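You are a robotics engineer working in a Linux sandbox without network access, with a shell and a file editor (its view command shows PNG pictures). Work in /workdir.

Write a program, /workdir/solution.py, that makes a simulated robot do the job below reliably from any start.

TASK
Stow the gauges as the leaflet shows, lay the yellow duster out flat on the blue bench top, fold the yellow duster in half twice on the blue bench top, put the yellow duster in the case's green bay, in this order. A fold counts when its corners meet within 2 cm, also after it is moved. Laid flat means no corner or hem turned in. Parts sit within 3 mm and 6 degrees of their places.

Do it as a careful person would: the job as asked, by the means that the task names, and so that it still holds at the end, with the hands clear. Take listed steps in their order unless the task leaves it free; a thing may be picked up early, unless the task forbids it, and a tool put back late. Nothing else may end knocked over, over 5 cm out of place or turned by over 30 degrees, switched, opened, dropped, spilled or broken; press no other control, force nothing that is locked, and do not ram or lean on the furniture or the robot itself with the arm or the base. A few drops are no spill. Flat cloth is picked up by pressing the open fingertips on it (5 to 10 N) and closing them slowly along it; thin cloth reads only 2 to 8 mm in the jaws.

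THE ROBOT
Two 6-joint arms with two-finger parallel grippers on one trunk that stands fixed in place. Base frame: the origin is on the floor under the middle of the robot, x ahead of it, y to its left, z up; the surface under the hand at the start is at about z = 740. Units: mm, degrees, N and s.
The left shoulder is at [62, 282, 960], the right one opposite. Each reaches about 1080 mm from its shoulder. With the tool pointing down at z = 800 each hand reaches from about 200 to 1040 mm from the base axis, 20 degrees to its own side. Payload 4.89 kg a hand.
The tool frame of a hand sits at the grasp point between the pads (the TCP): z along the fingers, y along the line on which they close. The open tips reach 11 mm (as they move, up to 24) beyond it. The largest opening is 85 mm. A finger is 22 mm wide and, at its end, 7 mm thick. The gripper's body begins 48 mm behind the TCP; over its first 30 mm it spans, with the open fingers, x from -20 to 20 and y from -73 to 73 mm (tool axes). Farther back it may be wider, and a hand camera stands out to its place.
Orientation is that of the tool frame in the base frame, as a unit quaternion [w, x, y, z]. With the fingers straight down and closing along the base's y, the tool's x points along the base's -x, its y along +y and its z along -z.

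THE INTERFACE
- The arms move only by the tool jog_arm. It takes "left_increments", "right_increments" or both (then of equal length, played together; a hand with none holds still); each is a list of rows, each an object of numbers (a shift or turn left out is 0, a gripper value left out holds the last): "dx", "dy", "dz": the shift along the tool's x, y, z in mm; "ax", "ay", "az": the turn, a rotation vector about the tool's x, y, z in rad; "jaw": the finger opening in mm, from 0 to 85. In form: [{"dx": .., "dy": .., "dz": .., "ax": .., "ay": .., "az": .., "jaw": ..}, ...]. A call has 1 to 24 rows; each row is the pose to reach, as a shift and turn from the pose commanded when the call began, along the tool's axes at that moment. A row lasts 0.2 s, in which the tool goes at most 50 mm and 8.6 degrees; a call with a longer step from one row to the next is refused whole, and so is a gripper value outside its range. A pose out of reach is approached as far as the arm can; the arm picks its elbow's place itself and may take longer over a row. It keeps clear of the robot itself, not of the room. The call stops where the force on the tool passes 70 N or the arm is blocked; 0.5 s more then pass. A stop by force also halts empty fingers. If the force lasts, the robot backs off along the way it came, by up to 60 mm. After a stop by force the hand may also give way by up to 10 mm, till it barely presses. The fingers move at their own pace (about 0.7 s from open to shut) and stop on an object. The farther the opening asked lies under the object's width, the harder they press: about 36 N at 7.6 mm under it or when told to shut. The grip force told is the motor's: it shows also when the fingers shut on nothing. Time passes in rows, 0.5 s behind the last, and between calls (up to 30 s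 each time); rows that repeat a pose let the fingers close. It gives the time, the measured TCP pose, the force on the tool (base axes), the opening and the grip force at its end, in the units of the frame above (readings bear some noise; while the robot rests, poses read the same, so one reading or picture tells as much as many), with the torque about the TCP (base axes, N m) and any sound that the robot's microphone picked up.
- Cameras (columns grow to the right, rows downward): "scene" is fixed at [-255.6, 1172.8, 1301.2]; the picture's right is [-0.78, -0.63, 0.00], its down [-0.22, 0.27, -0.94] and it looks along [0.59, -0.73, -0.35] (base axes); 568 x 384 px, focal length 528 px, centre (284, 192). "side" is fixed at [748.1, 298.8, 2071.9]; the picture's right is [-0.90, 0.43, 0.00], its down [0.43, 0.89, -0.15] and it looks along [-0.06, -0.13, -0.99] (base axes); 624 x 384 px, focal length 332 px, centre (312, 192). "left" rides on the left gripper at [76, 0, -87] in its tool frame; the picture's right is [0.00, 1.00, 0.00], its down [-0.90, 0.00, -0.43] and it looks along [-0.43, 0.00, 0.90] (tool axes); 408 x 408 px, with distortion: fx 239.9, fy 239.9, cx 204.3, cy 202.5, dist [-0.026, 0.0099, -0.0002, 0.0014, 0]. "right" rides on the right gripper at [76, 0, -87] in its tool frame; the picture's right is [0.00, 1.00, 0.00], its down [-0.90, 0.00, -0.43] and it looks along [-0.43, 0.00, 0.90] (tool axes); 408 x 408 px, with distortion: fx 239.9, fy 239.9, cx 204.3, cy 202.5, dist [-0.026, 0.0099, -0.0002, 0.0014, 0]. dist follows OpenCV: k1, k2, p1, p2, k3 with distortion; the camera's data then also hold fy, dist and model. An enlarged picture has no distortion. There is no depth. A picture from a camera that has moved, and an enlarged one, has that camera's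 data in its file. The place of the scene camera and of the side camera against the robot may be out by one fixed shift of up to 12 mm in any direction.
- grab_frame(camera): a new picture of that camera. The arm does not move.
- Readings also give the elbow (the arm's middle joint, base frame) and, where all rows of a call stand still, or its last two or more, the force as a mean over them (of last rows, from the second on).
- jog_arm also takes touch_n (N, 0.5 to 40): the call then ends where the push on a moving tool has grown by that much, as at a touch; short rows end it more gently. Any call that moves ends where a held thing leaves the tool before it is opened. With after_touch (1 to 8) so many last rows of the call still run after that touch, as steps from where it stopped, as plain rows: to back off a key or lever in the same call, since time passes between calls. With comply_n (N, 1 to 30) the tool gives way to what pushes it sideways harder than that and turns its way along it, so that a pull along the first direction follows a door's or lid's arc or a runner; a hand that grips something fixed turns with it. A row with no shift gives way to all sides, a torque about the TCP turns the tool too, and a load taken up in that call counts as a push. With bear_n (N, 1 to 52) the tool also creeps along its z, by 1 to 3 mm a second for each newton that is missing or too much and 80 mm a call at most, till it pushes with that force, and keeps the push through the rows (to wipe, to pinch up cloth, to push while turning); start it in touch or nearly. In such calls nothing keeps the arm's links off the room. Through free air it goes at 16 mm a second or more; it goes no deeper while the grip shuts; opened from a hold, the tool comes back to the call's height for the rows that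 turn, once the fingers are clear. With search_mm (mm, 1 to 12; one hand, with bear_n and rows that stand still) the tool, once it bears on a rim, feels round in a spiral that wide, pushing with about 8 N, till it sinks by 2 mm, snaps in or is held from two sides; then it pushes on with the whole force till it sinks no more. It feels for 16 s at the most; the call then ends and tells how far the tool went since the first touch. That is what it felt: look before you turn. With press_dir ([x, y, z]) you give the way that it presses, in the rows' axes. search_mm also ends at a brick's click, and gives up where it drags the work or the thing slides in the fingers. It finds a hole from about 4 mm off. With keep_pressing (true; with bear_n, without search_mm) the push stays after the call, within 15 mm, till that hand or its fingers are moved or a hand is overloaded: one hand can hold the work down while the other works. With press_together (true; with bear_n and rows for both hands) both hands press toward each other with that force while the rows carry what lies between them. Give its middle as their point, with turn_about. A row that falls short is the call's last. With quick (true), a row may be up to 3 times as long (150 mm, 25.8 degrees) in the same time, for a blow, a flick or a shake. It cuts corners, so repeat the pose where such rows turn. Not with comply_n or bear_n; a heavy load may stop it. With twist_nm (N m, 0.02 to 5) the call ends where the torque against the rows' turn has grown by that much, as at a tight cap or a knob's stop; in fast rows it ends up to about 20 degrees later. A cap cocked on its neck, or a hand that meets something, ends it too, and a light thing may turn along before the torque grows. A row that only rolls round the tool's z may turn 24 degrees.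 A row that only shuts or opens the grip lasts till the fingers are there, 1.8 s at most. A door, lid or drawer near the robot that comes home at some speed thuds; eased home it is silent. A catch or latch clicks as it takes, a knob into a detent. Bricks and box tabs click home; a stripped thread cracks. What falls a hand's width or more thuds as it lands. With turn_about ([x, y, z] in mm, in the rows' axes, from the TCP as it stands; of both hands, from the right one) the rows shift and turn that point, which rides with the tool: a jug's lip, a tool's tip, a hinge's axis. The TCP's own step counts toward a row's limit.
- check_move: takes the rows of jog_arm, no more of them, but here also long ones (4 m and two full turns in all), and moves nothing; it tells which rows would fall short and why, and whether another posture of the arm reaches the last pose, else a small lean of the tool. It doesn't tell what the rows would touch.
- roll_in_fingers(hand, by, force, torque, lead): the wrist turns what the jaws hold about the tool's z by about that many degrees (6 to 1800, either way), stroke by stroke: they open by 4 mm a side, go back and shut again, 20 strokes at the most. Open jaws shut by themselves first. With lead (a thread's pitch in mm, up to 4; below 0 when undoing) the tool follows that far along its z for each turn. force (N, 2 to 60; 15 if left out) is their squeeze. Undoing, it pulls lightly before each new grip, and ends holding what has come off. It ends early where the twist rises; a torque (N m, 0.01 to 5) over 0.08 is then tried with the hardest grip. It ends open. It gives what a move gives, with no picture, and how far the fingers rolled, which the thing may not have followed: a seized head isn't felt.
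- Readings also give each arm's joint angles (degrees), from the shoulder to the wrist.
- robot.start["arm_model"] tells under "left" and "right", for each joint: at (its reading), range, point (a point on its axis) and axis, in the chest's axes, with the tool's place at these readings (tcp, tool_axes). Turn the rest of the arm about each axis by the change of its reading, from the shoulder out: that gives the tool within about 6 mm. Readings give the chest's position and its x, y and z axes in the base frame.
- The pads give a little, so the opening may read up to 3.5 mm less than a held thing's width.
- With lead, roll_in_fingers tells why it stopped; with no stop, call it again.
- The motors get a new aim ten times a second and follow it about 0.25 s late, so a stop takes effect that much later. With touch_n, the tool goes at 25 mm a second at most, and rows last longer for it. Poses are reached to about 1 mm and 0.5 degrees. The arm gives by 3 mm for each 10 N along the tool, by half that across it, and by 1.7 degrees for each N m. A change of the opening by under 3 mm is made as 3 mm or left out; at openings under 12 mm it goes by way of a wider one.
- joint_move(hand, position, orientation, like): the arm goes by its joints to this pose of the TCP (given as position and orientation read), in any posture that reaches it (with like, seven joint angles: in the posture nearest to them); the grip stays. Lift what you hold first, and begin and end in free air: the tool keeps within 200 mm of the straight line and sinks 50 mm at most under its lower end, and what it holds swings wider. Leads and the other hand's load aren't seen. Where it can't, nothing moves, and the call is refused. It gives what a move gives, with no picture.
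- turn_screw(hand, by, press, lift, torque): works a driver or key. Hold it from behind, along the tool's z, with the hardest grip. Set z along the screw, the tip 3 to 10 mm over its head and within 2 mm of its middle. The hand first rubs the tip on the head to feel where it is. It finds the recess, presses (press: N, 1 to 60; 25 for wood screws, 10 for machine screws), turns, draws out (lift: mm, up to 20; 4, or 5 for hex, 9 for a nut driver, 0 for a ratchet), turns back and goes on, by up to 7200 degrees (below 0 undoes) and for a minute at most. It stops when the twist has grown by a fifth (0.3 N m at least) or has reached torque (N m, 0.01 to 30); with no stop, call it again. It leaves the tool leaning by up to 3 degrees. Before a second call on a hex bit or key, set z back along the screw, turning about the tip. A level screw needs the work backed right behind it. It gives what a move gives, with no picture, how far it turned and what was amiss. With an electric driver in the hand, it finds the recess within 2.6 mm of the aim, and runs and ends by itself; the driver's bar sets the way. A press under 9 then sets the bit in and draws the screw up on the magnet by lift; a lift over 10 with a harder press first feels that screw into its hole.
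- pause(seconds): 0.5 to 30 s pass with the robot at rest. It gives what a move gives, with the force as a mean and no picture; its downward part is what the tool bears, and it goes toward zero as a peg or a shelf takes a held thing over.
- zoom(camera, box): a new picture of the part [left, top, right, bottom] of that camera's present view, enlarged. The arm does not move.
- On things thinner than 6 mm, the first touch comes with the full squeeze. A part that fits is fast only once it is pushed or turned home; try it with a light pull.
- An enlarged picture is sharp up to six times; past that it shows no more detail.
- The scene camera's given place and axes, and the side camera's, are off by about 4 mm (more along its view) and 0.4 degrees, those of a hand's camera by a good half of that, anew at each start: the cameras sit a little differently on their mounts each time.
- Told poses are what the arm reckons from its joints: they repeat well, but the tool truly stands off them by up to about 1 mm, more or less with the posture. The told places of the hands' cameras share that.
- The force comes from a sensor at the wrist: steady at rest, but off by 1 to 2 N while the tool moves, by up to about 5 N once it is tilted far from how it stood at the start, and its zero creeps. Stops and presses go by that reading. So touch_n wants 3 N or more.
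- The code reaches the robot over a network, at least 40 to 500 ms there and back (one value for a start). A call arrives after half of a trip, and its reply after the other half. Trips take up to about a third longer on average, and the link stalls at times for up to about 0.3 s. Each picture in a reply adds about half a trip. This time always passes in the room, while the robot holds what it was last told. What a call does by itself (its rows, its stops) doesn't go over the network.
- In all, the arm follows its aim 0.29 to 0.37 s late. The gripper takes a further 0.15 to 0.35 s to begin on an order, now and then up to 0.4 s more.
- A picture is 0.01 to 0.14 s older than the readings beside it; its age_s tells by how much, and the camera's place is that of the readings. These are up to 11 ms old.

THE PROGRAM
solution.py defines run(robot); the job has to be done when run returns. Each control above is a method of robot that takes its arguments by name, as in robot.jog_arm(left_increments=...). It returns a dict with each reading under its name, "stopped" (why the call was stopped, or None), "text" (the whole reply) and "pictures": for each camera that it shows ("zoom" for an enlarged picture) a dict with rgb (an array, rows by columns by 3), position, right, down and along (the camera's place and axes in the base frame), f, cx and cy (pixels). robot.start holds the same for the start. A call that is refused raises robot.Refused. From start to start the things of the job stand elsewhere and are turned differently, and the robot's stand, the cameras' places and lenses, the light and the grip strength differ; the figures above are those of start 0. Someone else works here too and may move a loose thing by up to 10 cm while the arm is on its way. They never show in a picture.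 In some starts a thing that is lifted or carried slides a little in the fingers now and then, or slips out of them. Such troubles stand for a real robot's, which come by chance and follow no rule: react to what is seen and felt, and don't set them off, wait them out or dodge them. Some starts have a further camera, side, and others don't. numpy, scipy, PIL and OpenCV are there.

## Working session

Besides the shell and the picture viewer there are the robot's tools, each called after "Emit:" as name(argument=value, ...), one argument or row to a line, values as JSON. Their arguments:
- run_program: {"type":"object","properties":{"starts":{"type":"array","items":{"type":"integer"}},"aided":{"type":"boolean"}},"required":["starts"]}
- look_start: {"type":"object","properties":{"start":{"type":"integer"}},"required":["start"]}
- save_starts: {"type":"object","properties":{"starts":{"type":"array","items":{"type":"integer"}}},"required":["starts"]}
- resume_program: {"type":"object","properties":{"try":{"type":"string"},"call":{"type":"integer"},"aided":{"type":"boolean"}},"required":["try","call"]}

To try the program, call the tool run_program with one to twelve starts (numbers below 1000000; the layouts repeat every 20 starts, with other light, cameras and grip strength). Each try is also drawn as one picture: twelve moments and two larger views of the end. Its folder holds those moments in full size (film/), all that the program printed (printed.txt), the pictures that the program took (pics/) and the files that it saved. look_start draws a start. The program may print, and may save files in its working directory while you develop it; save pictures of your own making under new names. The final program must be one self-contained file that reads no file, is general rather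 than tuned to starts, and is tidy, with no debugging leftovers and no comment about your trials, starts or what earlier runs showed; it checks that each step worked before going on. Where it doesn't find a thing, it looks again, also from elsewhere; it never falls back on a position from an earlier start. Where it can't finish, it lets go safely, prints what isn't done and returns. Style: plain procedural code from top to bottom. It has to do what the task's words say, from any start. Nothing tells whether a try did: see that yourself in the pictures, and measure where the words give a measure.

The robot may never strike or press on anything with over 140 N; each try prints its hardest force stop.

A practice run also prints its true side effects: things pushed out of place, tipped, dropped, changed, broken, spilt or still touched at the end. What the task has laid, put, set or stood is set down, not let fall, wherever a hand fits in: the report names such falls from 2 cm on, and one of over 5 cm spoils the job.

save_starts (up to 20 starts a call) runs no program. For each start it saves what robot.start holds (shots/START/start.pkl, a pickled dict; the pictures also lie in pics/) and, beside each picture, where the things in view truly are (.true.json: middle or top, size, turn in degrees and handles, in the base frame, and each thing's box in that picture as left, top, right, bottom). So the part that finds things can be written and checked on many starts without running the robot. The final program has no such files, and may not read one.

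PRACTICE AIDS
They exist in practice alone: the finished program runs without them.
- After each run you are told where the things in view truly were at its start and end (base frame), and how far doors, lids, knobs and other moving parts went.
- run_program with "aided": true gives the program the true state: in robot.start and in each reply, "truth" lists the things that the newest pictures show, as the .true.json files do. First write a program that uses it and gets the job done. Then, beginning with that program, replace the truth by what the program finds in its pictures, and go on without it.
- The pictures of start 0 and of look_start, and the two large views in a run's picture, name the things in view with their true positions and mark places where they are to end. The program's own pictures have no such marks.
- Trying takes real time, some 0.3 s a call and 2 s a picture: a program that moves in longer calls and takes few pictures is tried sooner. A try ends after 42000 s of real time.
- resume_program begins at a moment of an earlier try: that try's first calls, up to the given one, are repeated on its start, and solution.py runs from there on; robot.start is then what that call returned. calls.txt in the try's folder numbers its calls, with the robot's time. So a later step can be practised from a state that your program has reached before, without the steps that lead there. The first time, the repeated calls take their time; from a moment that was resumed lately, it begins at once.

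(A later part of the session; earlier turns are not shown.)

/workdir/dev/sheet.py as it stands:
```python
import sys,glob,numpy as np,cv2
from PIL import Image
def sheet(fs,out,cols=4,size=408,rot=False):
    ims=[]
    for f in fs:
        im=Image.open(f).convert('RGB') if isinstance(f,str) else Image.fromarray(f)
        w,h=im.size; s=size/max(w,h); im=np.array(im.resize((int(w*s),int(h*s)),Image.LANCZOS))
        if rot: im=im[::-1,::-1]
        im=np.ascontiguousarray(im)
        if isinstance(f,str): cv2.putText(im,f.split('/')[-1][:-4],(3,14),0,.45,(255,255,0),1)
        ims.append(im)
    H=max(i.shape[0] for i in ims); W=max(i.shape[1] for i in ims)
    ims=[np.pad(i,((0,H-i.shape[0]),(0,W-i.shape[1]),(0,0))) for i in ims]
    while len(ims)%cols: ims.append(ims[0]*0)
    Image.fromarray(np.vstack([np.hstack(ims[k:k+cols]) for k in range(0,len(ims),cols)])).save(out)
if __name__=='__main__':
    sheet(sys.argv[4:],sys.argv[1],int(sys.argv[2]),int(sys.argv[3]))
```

Emit:
run_program(
  starts=[80,82,83,88,96,98,85,91],
  aided=true,
)

```text
start 80: the program ran to its end; ended at 1540 s after 644 calls; force stops 0; side effects: none; picture: runs/054_start80/film.png
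truly, at the start (base frame, mm): small setting ring middle [951.0, -281.0, 748.0], turned 18.0 degrees; small master plug middle [671.0, 99.0, 762.0], turned -42.0 degrees; middle setting ring middle [690.0, -266.0, 748.0], turned 68.0 degrees; middle master plug middle [533.0, 42.0, 762.0], turned -50.0 degrees; large setting ring middle [712.0, -359.0, 748.0], turned -179.0 degrees; large master plug middle [598.0, 218.0, 762.0], turned -51.0 degrees; small vee block middle [839.0, 69.0, 755.0], turned -6.0 degrees; small vee block middle [755.0, 74.0, 755.0], turned 121.0 degrees; cylinder square middle [672.0, 142.0, 763.0], turned 0.0 degrees; yellow duster middle [698.0, 438.0, 754.0], its own corners [[749.0, 485.0, 742.0], [801.0, 394.0, 763.0], [651.0, 297.0, 741.0], [611.0, 515.0, 741.0]], 42% lying open; blue bench top top [800.0, 90.0, 740.0], turned -90.0 degrees; case's green bay top [593.0, -120.0, 750.0], turned -90.0 degrees; wooden case middle [665.0, -120.0, 757.0], turned -90.0 degrees
truly, at the end (base frame, mm): small setting ring middle [716.0, -56.0, 770.0], turned -12.0 degrees; small master plug middle [812.0, -58.0, 772.0], turned 48.0 degrees; middle setting ring middle [717.0, -116.0, 770.0], turned 73.0 degrees; middle master plug middle [812.0, -120.0, 772.0], turned -50.0 degrees; large setting ring middle [717.0, -182.0, 770.0], turned -179.0 degrees; large master plug middle [812.0, -182.0, 772.0], turned -51.0 degrees; small vee block middle [766.0, -154.0, 765.0], turned 90.0 degrees; small vee block middle [765.0, -87.0, 765.0], turned 90.0 degrees; cylinder square middle [766.0, -198.0, 773.0], turned 0.0 degrees; yellow duster middle [644.0, 181.0, 748.0], its own corners [[669.0, 288.0, 741.0], [634.0, 136.0, 743.0], [641.0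, 248.0, 742.0], [662.0, 210.0, 741.0]], 30% lying open; blue bench top top [800.0, 90.0, 740.0], turned -90.0 degrees; case's green bay top [593.0, -120.0, 750.0], turned -90.0 degrees
Not done: spread and fold the duster and put it in the bay (the duster would not lie flat).

start 82: the program ran to its end; ended at 1594 s after 686 calls; force stops 0; side effects: none; picture: runs/054_start82/film.png
truly, at the start (base frame, mm): small setting ring middle [357.0, -470.0, 748.0], turned 126.0 degrees; small master plug middle [652.0, -37.0, 762.0], turned -32.0 degrees; middle setting ring middle [678.0, -417.0, 748.0], turned -143.0 degrees; middle master plug middle [782.0, 44.0, 762.0], turned 101.0 degrees; large setting ring middle [460.0, -417.0, 748.0], turned -4.0 degrees; large master plug middle [658.0, 90.0, 762.0], turned -133.0 degrees; small vee block middle [746.0, -65.0, 755.0], turned -91.0 degrees; small vee block middle [555.0, -51.0, 755.0], turned 112.0 degrees; cylinder square middle [485.0, -97.0, 763.0], turned 71.0 degrees; yellow duster middle [455.0, 289.0, 756.0], its own corners [[487.0, 356.0, 741.0], [539.0, 242.0, 749.0], [470.0, 154.0, 741.0], [343.0, 365.0, 741.0]], 42% lying open; blue bench top top [650.0, -60.0, 740.0], turned -90.0 degrees; case's green bay top [444.0, -270.0, 750.0], turned -90.0 degrees; wooden case middle [515.0, -270.0, 757.0], turned -90.0 degrees; leaflet middle [882.0, -285.0, 873.0], turned -89.0 degrees
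truly, at the end (base frame, mm): small setting ring middle [567.0, -207.0, 770.0], turned 126.0 degrees; small master plug middle [662.0, -208.0, 772.0], turned -32.0 degrees; middle setting ring middle [567.0, -267.0, 770.0], turned -101.0 degrees; middle master plug middle [663.0, -270.0, 772.0], turned 100.0 degrees; large setting ring middle [567.0, -333.0, 770.0], turned 56.0 degrees; large master plug middle [663.0, -333.0, 772.0], turned -132.0 degrees; small vee block middle [616.0, -236.0, 765.0], turned 91.0 degrees; small vee block middle [616.0, -305.0, 765.0], turned 91.0 degrees; cylinder square middle [617.0, -349.0, 773.0], turned 70.0 degrees; yellow duster middle [546.0, 62.0, 746.0], its own corners [[521.0, 267.0, 742.0], [502.0, -17.0, 741.0], [532.0, -106.0, 746.0], [455.0, -1.0, 741.0]], 42% lying open; blue bench top top [650.0, -60.0, 740.0], turned -90.0 degrees; case's green bay top [444.0, -270.0, 750.0], turned -90.0 degrees; wooden case middle [515.0, -270.0, 757.0], turned -90.0 degrees
truly, parts that move: bar lathe emergency stop switch slides from 0 (shut) to 12 (open) mm: 0 at the start, 0 to 0 on the way, 0 at the end
Not done: spread and fold the duster and put it in the bay (the duster would not lie flat).

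start 83: the program ran to its end; ended at 1451 s after 879 calls; force stops 0; side effects: none; picture: runs/054_start83/film.png
truly, at the start (base frame, mm): small setting ring middle [886.0, -508.0, 748.0], turned -129.0 degrees; small master plug middle [924.0, 7.0, 762.0], turned 84.0 degrees; middle setting ring middle [767.0, -399.0, 748.0], turned 41.0 degrees; middle master plug middle [755.0, -51.0, 762.0], turned -165.0 degrees; large setting ring middle [917.0, -386.0, 748.0], turned -139.0 degrees; large master plug middle [585.0, 101.0, 762.0], turned 139.0 degrees; small vee block middle [878.0, 87.0, 755.0], turned 28.0 degrees; small vee block middle [847.0, 3.0, 755.0], turned 30.0 degrees; cylinder square middle [652.0, -16.0, 763.0], turned 32.0 degrees; yellow duster middle [685.0, 361.0, 757.0], its own corners [[695.0, 430.0, 741.0], [768.0, 355.0, 751.0], [741.0, 236.0, 741.0], [610.0, 389.0, 741.0]], 34% lying open; blue bench top top [850.0, -10.0, 740.0], turned -90.0 degrees; case's green bay top [656.0, -227.0, 750.0], turned -90.0 degrees; wooden case middle [728.0, -226.0, 757.0], turned -90.0 degrees
truly, at the end (base frame, mm): small setting ring middle [780.0, -162.0, 770.0], turned 133.0 degrees; small master plug middle [924.0, 11.0, 762.0], turned 85.0 degrees; middle setting ring middle [780.0, -222.0, 770.0], turned 39.0 degrees; middle master plug middle [876.0, -225.0, 772.0], turned -165.0 degrees; large setting ring middle [781.0, -288.0, 770.0], turned -139.0 degrees; large master plug middle [601.0, 158.0, 755.0], turned 164.0 degrees; small vee block middle [829.0, -191.0, 765.0], turned -90.0 degrees; small vee block middle [830.0, -259.0, 765.0], turned -89.0 degrees; cylinder square middle [830.0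, -303.0, 773.0], turned 31.0 degrees; yellow duster middle [685.0, 361.0, 757.0], its own corners [[695.0, 430.0, 741.0], [768.0, 355.0, 751.0], [741.0, 236.0, 741.0], [610.0, 389.0, 741.0]], 34% lying open; blue bench top top [850.0, -10.0, 740.0], turned -90.0 degrees; case's green bay top [657.0, -227.0, 750.0], turned -89.0 degrees
Not done: stow the gauges; spread and fold the duster and put it in the bay (not stowed: small plug, large plug).

start 88: the program ran to its end; ended at 607 s after 334 calls; force stops 0; side effects: none; picture: runs/054_start88/film.png
truly, at the start (base frame, mm): small setting ring middle [813.0, -370.0, 748.0], turned 123.0 degrees; small master plug middle [835.0, -59.0, 762.0], turned -40.0 degrees; middle setting ring middle [915.0, -383.0, 748.0], turned -56.0 degrees; middle master plug middle [685.0, -7.0, 762.0], turned -144.0 degrees; large setting ring middle [716.0, -461.0, 748.0], turned -163.0 degrees; large master plug middle [888.0, -82.0, 762.0], turned -124.0 degrees; small vee block middle [623.0, 42.0, 755.0], turned 35.0 degrees; small vee block middle [791.0, 23.0, 755.0], turned 81.0 degrees; cylinder square middle [850.0, 61.0, 763.0], turned 115.0 degrees; yellow duster middle [710.0, 341.0, 754.0], its own corners [[765.0, 385.0, 741.0], [785.0, 282.0, 756.0], [664.0, 205.0, 741.0], [581.0, 411.0, 743.0]], 43% lying open; blue bench top top [850.0, -10.0, 740.0], turned -90.0 degrees; case's green bay top [643.0, -220.0, 750.0], turned -90.0 degrees; wooden case middle [715.0, -220.0, 757.0], turned -90.0 degrees
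truly, at the end (base frame, mm): small setting ring middle [767.0, -156.0, 770.0], turned 124.0 degrees; small master plug middle [862.0, -158.0, 772.0], turned -40.0 degrees; middle setting ring middle [767.0, -216.0, 770.0], turned -56.0 degrees; middle master plug middle [862.0, -220.0, 772.0], turned -144.0 degrees; large setting ring middle [767.0, -282.0, 770.0], turned -164.0 degrees; large master plug middle [862.0, -282.0, 772.0], turned -124.0 degrees; small vee block middle [816.0, -254.0, 765.0], turned -90.0 degrees; small vee block middle [816.0, -186.0, 765.0], turned -90.0 degrees; cylinder square middle [816.0, -298.0, 773.0], turned 114.0 degrees; yellow duster middle [646.0, -224.0, 754.0], its own corners [[704.0, -298.0, 753.0], [709.0, -295.0, 753.0], [708.0, -294.0, 751.0], [706.0, -294.0, 756.0]], 27% lying open; blue bench top top [850.0, -10.0, 740.0], turned -90.0 degrees; case's green bay top [643.0, -220.0, 750.0], turned -90.0 degrees
Done: the gauges are stowed, and the duster lies folded in the bay.

start 96: the program ran to its end; ended at 772 s after 403 calls; force stops 0; side effects: none; picture: runs/054_start96/film.png
truly, at the start (base frame, mm): small setting ring middle [928.0, -263.0, 748.0], turned 113.0 degrees; small master plug middle [897.0, 168.0, 762.0], turned -120.0 degrees; middle setting ring middle [898.0, -391.0, 748.0], turned 115.0 degrees; middle master plug middle [945.0, -72.0, 762.0], turned 143.0 degrees; large setting ring middle [868.0, 10.0, 748.0], turned 60.0 degrees; large master plug middle [643.0, 22.0, 762.0], turned 16.0 degrees; small vee block middle [863.0, 95.0, 755.0], turned 115.0 degrees; small vee block middle [804.0, -13.0, 755.0], turned -78.0 degrees; cylinder square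 middle [768.0, 58.0, 763.0], turned -20.0 degrees; yellow duster middle [735.0, 399.0, 754.0], its own corners [[778.0, 445.0, 741.0], [819.0, 335.0, 773.0], [696.0, 254.0, 741.0], [628.0, 495.0, 741.0]], 47% lying open; blue bench top top [850.0, 40.0, 740.0], turned -90.0 degrees; case's green bay top [643.0, -170.0, 750.0], turned -90.0 degrees; wooden case middle [715.0, -170.0, 757.0], turned -90.0 degrees
truly, at the end (base frame, mm): small setting ring middle [767.0, -107.0, 770.0], turned 117.0 degrees; small master plug middle [863.0, -109.0, 772.0], turned -115.0 degrees; middle setting ring middle [767.0, -167.0, 770.0], turned 118.0 degrees; middle master plug middle [862.0, -170.0, 772.0], turned 143.0 degrees; large setting ring middle [767.0, -232.0, 770.0], turned 60.0 degrees; large master plug middle [863.0, -233.0, 772.0], turned 16.0 degrees; small vee block middle [816.0, -137.0, 765.0], turned 90.0 degrees; small vee block middle [816.0, -205.0, 765.0], turned 90.0 degrees; cylinder square middle [816.0, -249.0, 773.0], turned -21.0 degrees; yellow duster middle [644.0, -174.0, 754.0], its own corners [[708.0, -243.0, 754.0], [710.0, -245.0, 753.0], [709.0, -243.0, 751.0], [708.0, -241.0, 756.0]], 27% lying open; blue bench top top [850.0, 40.0, 740.0], turned -90.0 degrees; case's green bay top [644.0, -170.0, 750.0], turned -90.0 degrees
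Done: the gauges are stowed, and the duster lies folded in the bay.

start 98: the program ran to its end; ended at 1370 s after 596 calls; force stops 0; side effects: none; picture: runs/054_start98/film.png
truly, at the start (base frame, mm): small setting ring middle [552.0, -467.0, 748.0], turned -164.0 degrees; small master plug middle [585.0, -41.0, 762.0], turned 93.0 degrees; middle setting ring middle [724.0, -276.0, 748.0], turned -93.0 degrees; middle master plug middle [583.0, 173.0, 762.0], turned -4.0 degrees; large setting ring middle [647.0, -427.0, 748.0], turned 121.0 degrees; large master plug middle [651.0, -121.0, 762.0], turned -162.0 degrees; small vee block middle [441.0, -32.0, 755.0], turned -149.0 degrees; small vee block middle [651.0, 61.0, 755.0], turned 137.0 degrees; cylinder square middle [660.0, -64.0, 763.0], turned 82.0 degrees; yellow duster middle [566.0, 315.0, 760.0], its own corners [[616.0, 362.0, 741.0], [616.0, 251.0, 746.0], [563.0, 182.0, 741.0], [511.0, 384.0, 743.0]], 35% lying open; blue bench top top [650.0, -60.0, 740.0], turned -90.0 degrees; case's green bay top [443.0, -270.0, 750.0], turned -90.0 degrees; wooden case middle [515.0, -270.0, 757.0], turned -90.0 degrees; leaflet middle [869.0, -180.0, 873.0], turned -90.0 degrees
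truly, at the end (base frame, mm): small setting ring middle [568.0, -206.0, 770.0], turned -164.0 degrees; small master plug middle [663.0, -208.0, 772.0], turned 92.0 degrees; middle setting ring middle [568.0, -266.0, 770.0], turned -93.0 degrees; middle master plug middle [663.0, -270.0, 772.0], turned -4.0 degrees; large setting ring middle [568.0, -332.0, 770.0], turned 106.0 degrees; large master plug middle [663.0, -332.0, 772.0], turned -161.0 degrees; small vee block middle [617.0, -236.0, 765.0], turned -90.0 degrees; small vee block middle [617.0, -304.0, 765.0], turned 90.0 degrees; cylinder square middle [616.0, -348.0, 773.0], turned 83.0 degrees; yellow duster middle [511.0, 90.0, 743.0], its own corners [[558.0, 168.0, 741.0], [533.0, -40.0, 742.0], [621.0, -31.0, 741.0], [498.0, 61.0, 744.0]], 46% lying open; blue bench top top [650.0, -60.0, 740.0], turned -90.0 degrees; case's green bay top [444.0, -270.0, 750.0], turned -90.0 degrees; wooden case middle [516.0, -270.0, 757.0], turned -90.0 degrees
truly, parts that move: bar lathe emergency stop switch slides from 0 (shut) to 12 (open) mm: 0 at the start, 0 to 0 on the way, 0 at the end
Not done: spread and fold the duster and put it in the bay (the duster would not lie flat).

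start 85: the program ran to its end; ended at 621 s after 345 calls; force stops 0; side effects: none; picture: runs/054_start85/film.png
truly, at the start (base frame, mm): small setting ring middle [612.0, -496.0, 748.0], turned 178.0 degrees; small master plug middle [646.0, -29.0, 762.0], turned -142.0 degrees; middle setting ring middle [712.0, -432.0, 748.0], turned -172.0 degrees; middle master plug middle [758.0, -10.0, 762.0], turned -21.0 degrees; large setting ring middle [953.0, -418.0, 748.0], turned 62.0 degrees; large master plug middle [558.0, -118.0, 762.0], turned -87.0 degrees; small vee block middle [832.0, 42.0, 755.0], turned 144.0 degrees; small vee block middle [666.0, -135.0, 755.0], turned 162.0 degrees; cylinder square middle [799.0, -21.0, 763.0], turned 84.0 degrees; yellow duster middle [695.0, 292.0, 754.0], its own corners [[732.0, 368.0, 741.0], [775.0, 257.0, 757.0], [696.0, 136.0, 741.0], [574.0, 354.0, 741.0]], 44% lying open; blue bench top top [800.0, -60.0, 740.0], turned -90.0 degrees; case's green bay top [593.0, -270.0, 750.0], turned -90.0 degrees; wooden case middle [665.0, -270.0, 757.0], turned -90.0 degrees
truly, at the end (base frame, mm): small setting ring middle [717.0, -206.0, 770.0], turned 178.0 degrees; small master plug middle [812.0, -208.0, 772.0], turned -141.0 degrees; middle setting ring middle [717.0, -266.0, 770.0], turned -170.0 degrees; middle master plug middle [812.0, -270.0, 772.0], turned -22.0 degrees; large setting ring middle [717.0, -332.0, 770.0], turned 61.0 degrees; large master plug middle [812.0, -332.0, 772.0], turned -88.0 degrees; small vee block middle [766.0, -305.0, 765.0], turned -90.0 degrees; small vee block middle [766.0, -236.0, 765.0], turned 89.0 degrees; cylinder square middle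 [766.0, -348.0, 773.0], turned 84.0 degrees; yellow duster middle [598.0, -276.0, 754.0], its own corners [[655.0, -351.0, 753.0], [664.0, -347.0, 753.0], [664.0, -340.0, 751.0], [656.0, -348.0, 756.0]], 27% lying open; blue bench top top [800.0, -60.0, 740.0], turned -90.0 degrees; case's green bay top [594.0, -270.0, 750.0], turned -90.0 degrees; wooden case middle [665.0, -270.0, 757.0], turned -90.0 degrees
Done: the gauges are stowed, and the duster lies folded in the bay.

start 91: the program ran to its end; ended at 1357 s after 571 calls; force stops 0; side effects: none; picture: runs/054_start91/film.png
truly, at the start (base frame, mm): small setting ring middle [696.0, -415.0, 748.0], turned 150.0 degrees; small master plug middle [660.0, 73.0, 762.0], turned -11.0 degrees; middle setting ring middle [858.0, -384.0, 748.0], turned 106.0 degrees; middle master plug middle [773.0, 90.0, 762.0], turned 63.0 degrees; large setting ring middle [428.0, -327.0, 748.0], turned -14.0 degrees; large master plug middle [467.0, -11.0, 762.0], turned -30.0 degrees; small vee block middle [570.0, 213.0, 755.0], turned -82.0 degrees; small vee block middle [777.0, -271.0, 755.0], turned 29.0 degrees; cylinder square middle [691.0, 9.0, 763.0], turned -55.0 degrees; yellow duster middle [597.0, 402.0, 759.0], its own corners [[624.0, 466.0, 741.0], [651.0, 375.0, 747.0], [584.0, 254.0, 741.0], [573.0, 459.0, 741.0]], 34% lying open; blue bench top top [700.0, 40.0, 740.0], turned -90.0 degrees; case's green bay top [493.0, -170.0, 750.0], turned -90.0 degrees; wooden case middle [565.0, -170.0, 757.0], turned -90.0 degrees; leaflet middle [927.0, -43.0, 873.0], turned -88.0 degrees
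truly, at the end (base frame, mm): small setting ring middle [617.0, -106.0, 770.0], turned 150.0 degrees; small master plug middle [712.0, -108.0, 772.0], turned -10.0 degrees; middle setting ring middle [617.0, -166.0, 770.0], turned 100.0 degrees; middle master plug middle [712.0, -170.0, 772.0], turned 64.0 degrees; large setting ring middle [617.0, -232.0, 770.0], turned -14.0 degrees; large master plug middle [712.0, -232.0, 772.0], turned -30.0 degrees; small vee block middle [666.0, -205.0, 765.0], turned 90.0 degrees; small vee block middle [666.0, -136.0, 765.0], turned 89.0 degrees; cylinder square middle [666.0, -248.0, 773.0], turned -50.0 degrees; yellow duster middle [532.0, 147.0, 742.0], its own corners [[661.0, 95.0, 741.0], [409.0, -5.0, 752.0], [383.0, 277.0, 743.0], [665.0, 295.0, 743.0]], 92% lying open; blue bench top top [700.0, 40.0, 740.0], turned -90.0 degrees; case's green bay top [494.0, -170.0, 750.0], turned -90.0 degrees; wooden case middle [565.0, -170.0, 757.0], turned -90.0 degrees
Not done: spread and fold the duster and put it in the bay (the duster would not lie flat).
```

```bash
cd /workdir && for s in 80 82; do echo == $s; grep -v -E "identify|held|grip|case|push|seat|rigid" runs/054_start$s/log.txt | cut -c1-175 | head -42; done
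```

```text
== 80
[28 38s] calibration [ 664.28 -120.62   -0.11    1.6     0.1    -0.87   -0.34   -0.04    0.3 ] 1.0
[28 38s] survey 452.5 [ 664.28 -120.62   -0.11] [929.04 -12.28  -2.15] 9
[94 152s] GRIP FAILED 36.0 [-0.04 -0.14  0.28] None
[99 158s] nothing at [817.71  69.55]
[110 182s] set down vee block [690.6 142.8 777.9] 27.9 stopped in row 12 (left hand): the force on the tool changed by as much as 
[178 311s] set down small ring [ 895.3 -290.   767.8] 33.3 stopped in row 11 (right hand): the force on the tool changed by as much as
[199 349s] GRIP FAILED 31.2 [ 0.39 -0.04  0.45] None
[225 390s] duster [686.6 440.8] [249. 206.] 30.31 share 0.41 whole 2  0.42 [[749,485,742],[801,394,763],[651,297,741],[611,515,741]]
[225 390s] comb 30.31
[234 418s] duster [607.2 220.3] [299. 197.] -15.09 share 0.59 whole 4  0.59 [[443,163,745],[484,294,741],[769,277,741],[706,89,741]]
[234 418s] square up -18.49
[242 438s] duster [623.1 202.9] [290. 207.] -11.73 share 0.58 whole 4  0.59 [[463,133,745],[495,263,741],[772,280,741],[733,75,741]]
[242 438s] pull [732.56  73.31] [771.86 278.77]
[246 448s] pulled [-1.6, -1.7, 7.6] [0.1, 2.4, 6.5] None
[251 461s] duster [621.2 205.6] [288. 284.] 76.76 share 0.77 whole 3  0.79 [[456,127,745],[501,262,741],[780,319,741],[726,36,741]]
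[251 461s] comb 166.76
[261 487s] duster [651.3 209.5] [289. 285.] 85.94 share 0.82 whole 4  0.82 [[502,95,743],[513,265,741],[786,343,741],[781,56,741]]
[261 487s] pull [511.55 267.68] [499.81  95.68]
[265 499s] pulled [-1.2, -1.9, 6.5] [-0.5, 1.6, 6.3] None
[270 511s] duster [646.4 178. ] [292. 289.] 87.66 share 1.0 whole 4 FLAT 1.0 [[497,38,742],[512,319,741],[793,315,741],[782,31,741]]
[275 533s] holding 3.3 2.7
[278 545s] holding 2.7 2.7
[284 560s] duster [548.2 152.4] [290. 146.] -89.76 share 0.51 whole 4  0.53 [[479,8,745],[478,295,743],[478,299,741],[479,14,742]]
[284 560s] jut -23.0 90.24 75.29
[293 582s] duster [575.8  77.7] [290. 144.] 0.29 share 0.51 whole 4  0.53 [[431,148,743],[716,150,743],[719,150,741],[437,148,741]]
[293 582s] front 452.5 308
[293 582s] jut 20.83 0.29 0.59
[296 600s] clamped [2.3, -2.1, -0.1] [0.0, 1.2, 0.1]
[297 601s] holding 13.5 3.3
[299 609s] holding 13.5 3.3
[305 625s] duster [654.8  81.2] [153. 151.] -0.95 share 0.27 whole 4  0.28 [[731,147,741],[708,156,742],[713,155,741],[609,47,755]]
[307 628s] jut -127.17 179.05 3.87
[318 655s] duster [509.   78.3] [158. 152.] -0.02 share 0.28 whole 2  0.27 [[431,12,739],[454,2,742],[449,4,741],[550,114,754]]
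[318 655s] front 451.5 243
[318 655s] jut 21.62 -0.02 1.0
[322 669s] clamped [0.5, 1.1, 0.5]
[323 670s] holding 2.1
[324 676s] holding 2.1
[326 683s] holding 2.1
[331 692s] duster [581.7 -78.8] [216. 182.] -87.42 share 0.35 CUT 3  0.4 [[661,-165,751],[507,-20,741],[500,-18,741],[538,-68,756]]
[333 695s] duster [578.  -43.9] [279. 187.] -84.98 share 0.4 whole 2  0.4 [[661,-165,751],[507,-20,741],[500,-18,741],[538,-68,756]]
[333 695s] in bay 208.98
== 82
[28 40s] calibration [ 514.7  -271.77    0.69   -0.65   -1.12   -1.48   -0.16    0.5    -0.67] 1.0
[28 40s] survey 300.0 [ 514.7  -271.77    0.69] [ 783.41 -290.08    0.72] 10
[82 131s] TRUTH lost {'centre': [455.0, 289.0, 756.0], 'top_z': 790.0, 'own_corners': [[487.0, 356.0, 741.0], [539.0, 242.0, 749.0], [470.0, 154.0, 741.0], [343.0, 365.0, 741.
[92 147s] TRUTH lost {'centre': [455.0, 289.0, 756.0], 'top_z': 790.0, 'own_corners': [[487.0, 356.0, 741.0], [539.0, 242.0, 749.0], [470.0, 154.0, 741.0], [343.0, 365.0, 741.
[117 191s] TRUTH lost {'centre': [455.0, 289.0, 756.0], 'top_z': 790.0, 'own_corners': [[487.0, 356.0, 741.0], [539.0, 242.0, 749.0], [470.0, 154.0, 741.0], [343.0, 365.0, 741
[182 300s] TRUTH lost {'centre': [455.0, 289.0, 756.0], 'top_z': 790.0, 'own_corners': [[487.0, 356.0, 741.0], [539.0, 242.0, 749.0], [470.0, 154.0, 741.0], [343.0, 365.0, 741
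[192 316s] TRUTH lost {'centre': [455.0, 289.0, 756.0], 'top_z': 790.0, 'own_corners': [[487.0, 356.0, 741.0], [539.0, 242.0, 749.0], [470.0, 154.0, 741.0], [343.0, 365.0, 741
[229 381s] duster [444.9 265.4] [225. 215.] -80.17 share 0.41 whole 3  0.42 [[487,356,741],[539,242,749],[470,154,741],[343,365,741]]
[229 381s] comb 99.83
[238 405s] duster [428.7  25.4] [280. 280.] 60.02 share 0.75 CUT 3  0.78 [[262,-25,685],[370,204,741],[619,71,741],[419,-112,741]]
[240 407s] duster [428.1  25.6] [280. 280.] 60.17 share 0.76 whole 4  0.78 [[262,-25,685],[370,204,741],[619,71,741],[419,-112,741]]
[240 407s] square up -46.96
[247 421s] duster [489.   39.9] [290. 285.] 5.05 share 0.82 whole 4  0.83 [[360,-113,741],[343,174,741],[625,185,741],[561,-74,741]]
[247 421s] square up -78.55
[254 438s] duster [475.6  46. ] [287. 284.] -25.55 share 0.79 whole 4  0.81 [[546,-137,741],[289,-14,741],[425,232,741],[607,61,741]]
[254 438s] square up -16.26
[261 451s] duster [477.1  46.1] [286. 285.] -16.84 share 0.77 whole 4  0.79 [[575,-124,741],[301,-41,741],[399,223,741],[602,75,741]]
[261 451s] square up -7.29
[268 465s] duster [476.2  45.9] [286. 284.] -16.71 share 0.77 whole 4  0.79 [[575,-124,741],[301,-41,741],[400,222,741],[600,76,741]]
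[268 465s] square up -6.85
[275 478s] duster [476.5  45.4] [286. 284.] -16.57 share 0.77 whole 4  0.79 [[575,-124,741],[301,-43,741],[399,221,741],[601,76,741]]
[275 478s] square up -6.85
[282 491s] duster [478.8  44. ] [286. 285.] 77.0 share 0.77 whole 4  0.79 [[587,-120,741],[308,-55,741],[391,216,741],[601,78,741]]
[282 491s] pull [ 587.27 -119.52] [599.26  78.12]
[286 503s] pulled [0.0, -2.7, 6.2] [-0.2, 1.9, 6.8] None
[291 515s] duster [468.7   7.7] [290. 284.] 80.31 share 0.92 whole 4  0.94 [[584,-157,741],[304,-99,741],[368,176,741],[607,125,741]]
[291 515s] square up 78.64
[298 531s] duster [489.8  46.3] [291. 284.] 19.53 share 0.88 whole 4  0.9 [[404,-133,741],[313,137,741],[586,221,741],[635,-39,741]]
[298 531s] pull [633.99 -38.14] [584.05 220.78]
[302 541s] pulled [0.8, -0.8, 7.1] [-1.6, 0.6, 5.8] None
[307 553s] duster [488.3  52.5] [290. 286.] 19.44 share 0.93 whole 4  0.94 [[401,-129,741],[312,140,741],[583,232,741],[640,-48,741]]
[307 553s] square up -70.54
[314 568s] duster [480.   41.2] [292. 285.] -11.93 share 0.91 whole 4  0.92 [[593,-127,741],[316,-59,741],[371,213,741],[638,124,741]]
[314 568s] pull [ 594.02 -126.62] [634.78 124.94]
[318 579s] pulled [0.0, -2.0, 7.6] [-0.6, 1.4, 6.5] None
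[323 591s] duster [480.8  29.7] [291. 287.] 78.63 share 0.96 whole 4 FLAT 0.97 [[592,-142,741],[315,-67,741],[373,203,741],[642,137,741]]
[328 613s] holding 2.7 2.7
[331 625s] holding 2.7 2.7
[337 640s] duster [397.8   7.9] [295. 144.] -88.76 share 0.51 whole 4  0.5 [[328,-140,741],[329,-131,743],[329,156,741],[327,144,741]]
[337 640s] jut -25.0 91.24 27.93
[346 661s] duster [424.4 -16.6] [289. 145.] -0.81 share 0.5 whole 4  0.51 [[283,60,728],[289,58,742],[571,50,741],[559,53,741]]
[346 661s] front 303.0 306
```

```bash
cd /workdir && for s in 82 98 91 88 96 85; do echo == $s; grep -A22 -m1 "FLAT" runs/054_start$s/log.txt | grep -v -E "front|case|TRUTH"| cut -c1-165 | tail -n +2; done; ls runs/054_start80/*.jpg | head -20
```

```text
== 82
[328 613s] holding 2.7 2.7
[331 625s] holding 2.7 2.7
[337 640s] duster [397.8   7.9] [295. 144.] -88.76 share 0.51 whole 4  0.5 [[328,-140,741],[329,-131,743],[329,156,741],[327,144,741]]
[337 640s] jut -25.0 91.24 27.93
[346 661s] duster [424.4 -16.6] [289. 145.] -0.81 share 0.5 whole 4  0.51 [[283,60,728],[289,58,742],[571,50,741],[559,53,741]]
[346 661s] jut 21.53 -0.81 3.39
[349 674s] clamped [-0.5, 1.9, 9.0] [-1.8, -0.4, -0.8]
[350 676s] holding 3.3 3.3
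[352 684s] holding 3.3 3.3
[358 699s] duster [505.  -14.8] [156. 152.] -2.96 share 0.28 whole 3  0.28 [[580,52,759],[581,51,741],[555,58,743],[544,61,741]]
[360 702s] jut -122.95 177.04 5.24
[371 729s] duster [361.1 -19.6] [160. 150.] 1.42 share 0.28 whole 4  0.28 [[284,-90,744],[288,-88,738],[314,-93,743],[326,-95,741]]
[373 732s] duster [360.2 -20. ] [159. 149.] 2.13 share 0.28 whole 4  0.28 [[284,-90,744],[288,-88,738],[314,-93,743],[326,-95,741]]
[373 732s] shake out
[385 769s] duster [469.3  80.9] [302. 145.] 10.0 share 0.37 whole 2  0.39 [[554,83,765],[409,114,741],[316,82,745],[421,149,741]]
[385 769s] comb 280.0
[394 793s] duster [538.   49.5] [304. 145.] 84.98 share 0.36 whole 2  0.38 [[530,-45,756],[583,101,741],[567,201,747],[617,75,741]]
[394 793s] comb 264.98
[403 816s] duster [494.9  45.8] [367. 146.] 1.47 share 0.4 whole 2  0.42 [[305,69,745],[585,8,741],[681,28,745],[565,-28,741]]
== 98
[219 388s] holding 2.3 2.7
[222 400s] holding 2.7 2.7
[228 415s] duster [397.    6.2] [288. 144.] -90.0 share 0.5 whole 4  0.52 [[327,-139,741],[329,-138,743],[329,149,744],[327,148,743]]
[228 415s] jut -25.0 90.0 26.21
[237 435s] duster [425.  -16.5] [290. 146.] 3.74 share 0.5 whole 4  0.52 [[282,44,729],[280,43,736],[563,59,744],[561,61,743]]
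[237 435s] jut 20.49 3.74 3.49
[244 447s] duster [425.3 -20.4] [288. 145.] 0.97 share 0.5 whole 4  0.51 [[284,47,728],[282,46,737],[566,49,744],[564,51,743]]
[244 447s] jut 20.95 0.97 -0.41
[247 459s] clamped [1.9, -1.1, 1.5] [-1.0, -0.6, 0.1]
[248 461s] holding 3.1 14.0
[250 469s] holding 3.1 14.4
[256 484s] duster [506.9 -18.1] [159. 150.] -0.87 share 0.28 whole 4  0.3 [[585,45,750],[587,47,741],[555,53,745],[553,55,744]]
[258 487s] jut -126.66 179.13 1.89
[269 514s] duster [359.2 -16.9] [160. 150.] 1.76 share 0.28 whole 4  0.3 [[282,-85,748],[281,-87,735],[313,-93,745],[315,-95,744]]
[271 516s] duster [360.  -17.3] [160. 151.] 0.6 share 0.28 whole 4  0.3 [[282,-85,748],[281,-87,735],[313,-93,745],[315,-95,744]]
[271 516s] shake out
[283 549s] duster [448.3  32.2] [261. 178.] -21.13 share 0.43 whole 3  0.44 [[495,13,742],[323,71,741],[304,-9,741],[435,66,744]]
[283 549s] comb 68.87
== 91
[225 437s] holding 2.4 2.4
[227 448s] holding 2.4 2.4
[233 464s] duster [446.3 105.9] [287. 144.] 89.51 share 0.5 whole 4  0.51 [[378,250,744],[378,249,741],[376,-37,741],[377,-38,742]]
[233 464s] jut -25.0 89.51 76.24
[242 485s] duster [473.   32.6] [287. 144.] 1.72 share 0.5 whole 3  0.51 [[613,109,744],[613,109,741],[331,98,733],[329,97,735]]
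[242 485s] jut 21.39 1.72 2.99
[245 503s] clamped [-1.2, 0.2, -0.1] [-0.4, -1.1, -1.7]
[246 505s] holding 3.2 3.2
[248 513s] holding 2.8 3.2
[254 529s] duster [552.8  38.6] [154. 153.] -3.01 share 0.27 whole 3  0.27 [[604,112,744],[604,112,741],[628,98,752],[635,95,742]]
[256 532s] jut -125.59 176.99 9.29
[267 559s] duster [407.6  31.8] [155. 153.] 0.06 share 0.27 whole 3  0.29 [[360,-46,743],[361,-47,741],[334,-34,748],[330,-31,732]]
[267 559s] jut 20.43 0.06 2.52
[271 573s] clamped [-0.2, -1.3, 0.4]
[272 575s] holding 2.8
[273 580s] holding 2.8
[275 587s] holding 2.8
[280 596s] duster [ 478.2 -154.2] [241. 175.] -87.56 share 0.36 whole 2  0.33 [[560,-212,751],[480,-69,741],[556,-244,759],[554,-247,751]]
[280 596s] in bay 136.01
== 88
[271 453s] holding 2.8 2.8
[273 465s] holding 2.8 2.3
[279 478s] duster [599.1  55.3] [289. 143.] -89.88 share 0.51 whole 4  0.51 [[530,-88,743],[531,199,743],[529,202,741],[528,-85,741]]
[279 478s] jut -26.0 90.12 75.27
[288 497s] duster [628.1 -19.6] [289. 144.] 3.99 share 0.51 whole 4  0.53 [[482,41,742],[766,60,743],[769,63,741],[485,43,738]]
[288 497s] jut 17.82 3.99 0.44
[295 508s] duster [625.5 -21.2] [288. 145.] 2.0 share 0.51 whole 4  0.53 [[481,44,740],[766,54,743],[769,56,741],[484,46,736]]
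[295 508s] jut 19.94 2.0 -1.21
[298 520s] clamped [-1.4, -0.7, 0.9] [0.8, 0.5, 2.6]
[299 521s] holding 2.3 2.3
[301 529s] holding 2.3 2.3
[307 543s] duster [700.1 -19.8] [149. 142.] -89.0 share 0.25 whole 3  0.27 [[770,50,743],[768,54,743],[771,56,741],[763,52,746]]
[309 545s] jut -127.06 181.0 0.23
[320 570s] duster [551.4 -20. ] [149. 145.] -89.72 share 0.26 whole 3  0.27 [[481,-88,739],[483,-92,738],[482,-94,733],[488,-90,745]]
[320 570s] jut 22.07 0.28 0.0
[323 582s] clamped [1.9, 0.8, 6.6]
[324 583s] holding 3.9
[325 589s] holding 3.9
== 96
[317 571s] holding 2.9 2.4
[320 584s] holding 2.9 2.4
[326 598s] duster [602.5 105.6] [289. 145.] -89.97 share 0.51 whole 4  0.51 [[532,-37,743],[531,250,744],[532,250,742],[532,-35,741]]
[326 598s] jut -25.0 90.03 79.1
[335 617s] duster [634.2  30.1] [290. 145.] 6.72 share 0.51 whole 4  0.52 [[485,85,743],[767,118,744],[766,117,742],[487,85,741]]
[335 617s] jut 14.46 6.72 3.6
[342 628s] duster [632.6  28.9] [290. 145.] 6.9 share 0.51 whole 4  0.53 [[483,84,742],[765,117,744],[764,116,742],[485,83,740]]
[342 628s] jut 15.57 6.9 2.39
[349 640s] duster [629.2  26.9] [289. 145.] 4.05 share 0.51 whole 4  0.52 [[482,89,741],[766,108,744],[766,108,742],[484,88,739]]
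[349 640s] jut 18.65 4.05 0.41
[356 651s] duster [628.   26.7] [289. 145.] 2.68 share 0.51 whole 4  0.52 [[482,92,740],[767,105,744],[766,104,742],[484,91,738]]
[356 651s] jut 19.27 2.68 0.24
[363 662s] duster [626.3  26. ] [288. 145.] 0.34 share 0.51 whole 4  0.51 [[483,97,740],[768,98,744],[767,98,742],[484,96,738]]
[363 662s] jut 19.19 0.34 -0.51
[366 675s] clamped [1.5, -0.5, 0.8] [0.4, 0.3, 1.0]
[367 676s] holding 2.9 2.9
[369 684s] holding 2.9 2.9
== 85
[289 473s] holding 2.9 2.9
[291 484s] holding 2.9 2.9
[297 498s] duster [549.6   7.6] [289. 145.] -89.37 share 0.51 whole 4  0.51 [[481,-134,745],[478,153,743],[478,149,741],[481,-136,741]]
[297 498s] jut -25.8 90.63 27.6
[306 517s] duster [578.3 -19.9] [289. 145.] 1.53 share 0.51 whole 4  0.53 [[435,48,743],[720,57,743],[716,57,741],[434,47,738]]
[306 517s] jut 18.25 1.53 0.05
[309 530s] clamped [0.5, -0.3, -1.7] [0.6, -1.1, 0.7]
[310 531s] holding 2.5 2.5
[312 539s] holding 2.5 2.5
[318 554s] duster [655.  -19.4] [148. 148.] -89.48 share 0.26 whole 4  0.28 [[726,51,743],[724,57,743],[720,57,741],[718,52,746]]
[320 556s] jut -128.44 180.52 0.58
[331 582s] duster [506.5 -17. ] [150. 150.] -88.2 share 0.26 whole 3  0.29 [[434,-86,743],[436,-93,742],[440,-94,741],[442,-88,746]]
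[331 582s] jut 19.35 1.8 2.96
[334 596s] clamped [1.8, -1.4, 9.4]
[335 597s] holding 4.0
[336 602s] holding 4.0
[338 609s] holding 4.0
[343 617s] duster [ 596.5 -273.4] [152. 150.] -4.72 share 0.27 whole 3  0.27 [[655,-351,753],[664,-347,753],[664,-340,751],[656,-348,756]]
[343 617s] in bay 82.86
runs/054_start80/d222_seats.jpg
runs/054_start80/d225_top.jpg
runs/054_start80/d234_top.jpg
runs/054_start80/d242_top.jpg
runs/054_start80/d251_top.jpg
runs/054_start80/d261_top.jpg
runs/054_start80/d270_top.jpg
runs/054_start80/d284_top.jpg
runs/054_start80/d293_top.jpg
runs/054_start80/d305_top.jpg
runs/054_start80/d318_top.jpg
runs/054_start80/d331_top.jpg
runs/054_start80/d333_top.jpg
runs/054_start80/d335_top.jpg
runs/054_start80/d349_top.jpg
runs/054_start80/d359_top.jpg
runs/054_start80/d368_top.jpg
runs/054_start80/d377_top.jpg
runs/054_start80/d386_top.jpg
runs/054_start80/d395_top.jpg
```

```bash
cd /workdir && python3 dev/sheet.py v/a.png 4 330 runs/054_start80/d293_top.jpg runs/054_start80/d305_top.jpg runs/054_start82/d346_top.jpg runs/054_start82/d358_top.jpg runs/054_start98/d256_top.jpg runs/054_start91/d254_top.jpg runs/054_start88/d307_top.jpg runs/054_start85/d343_top.jpg
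```

```text
(no output)
```

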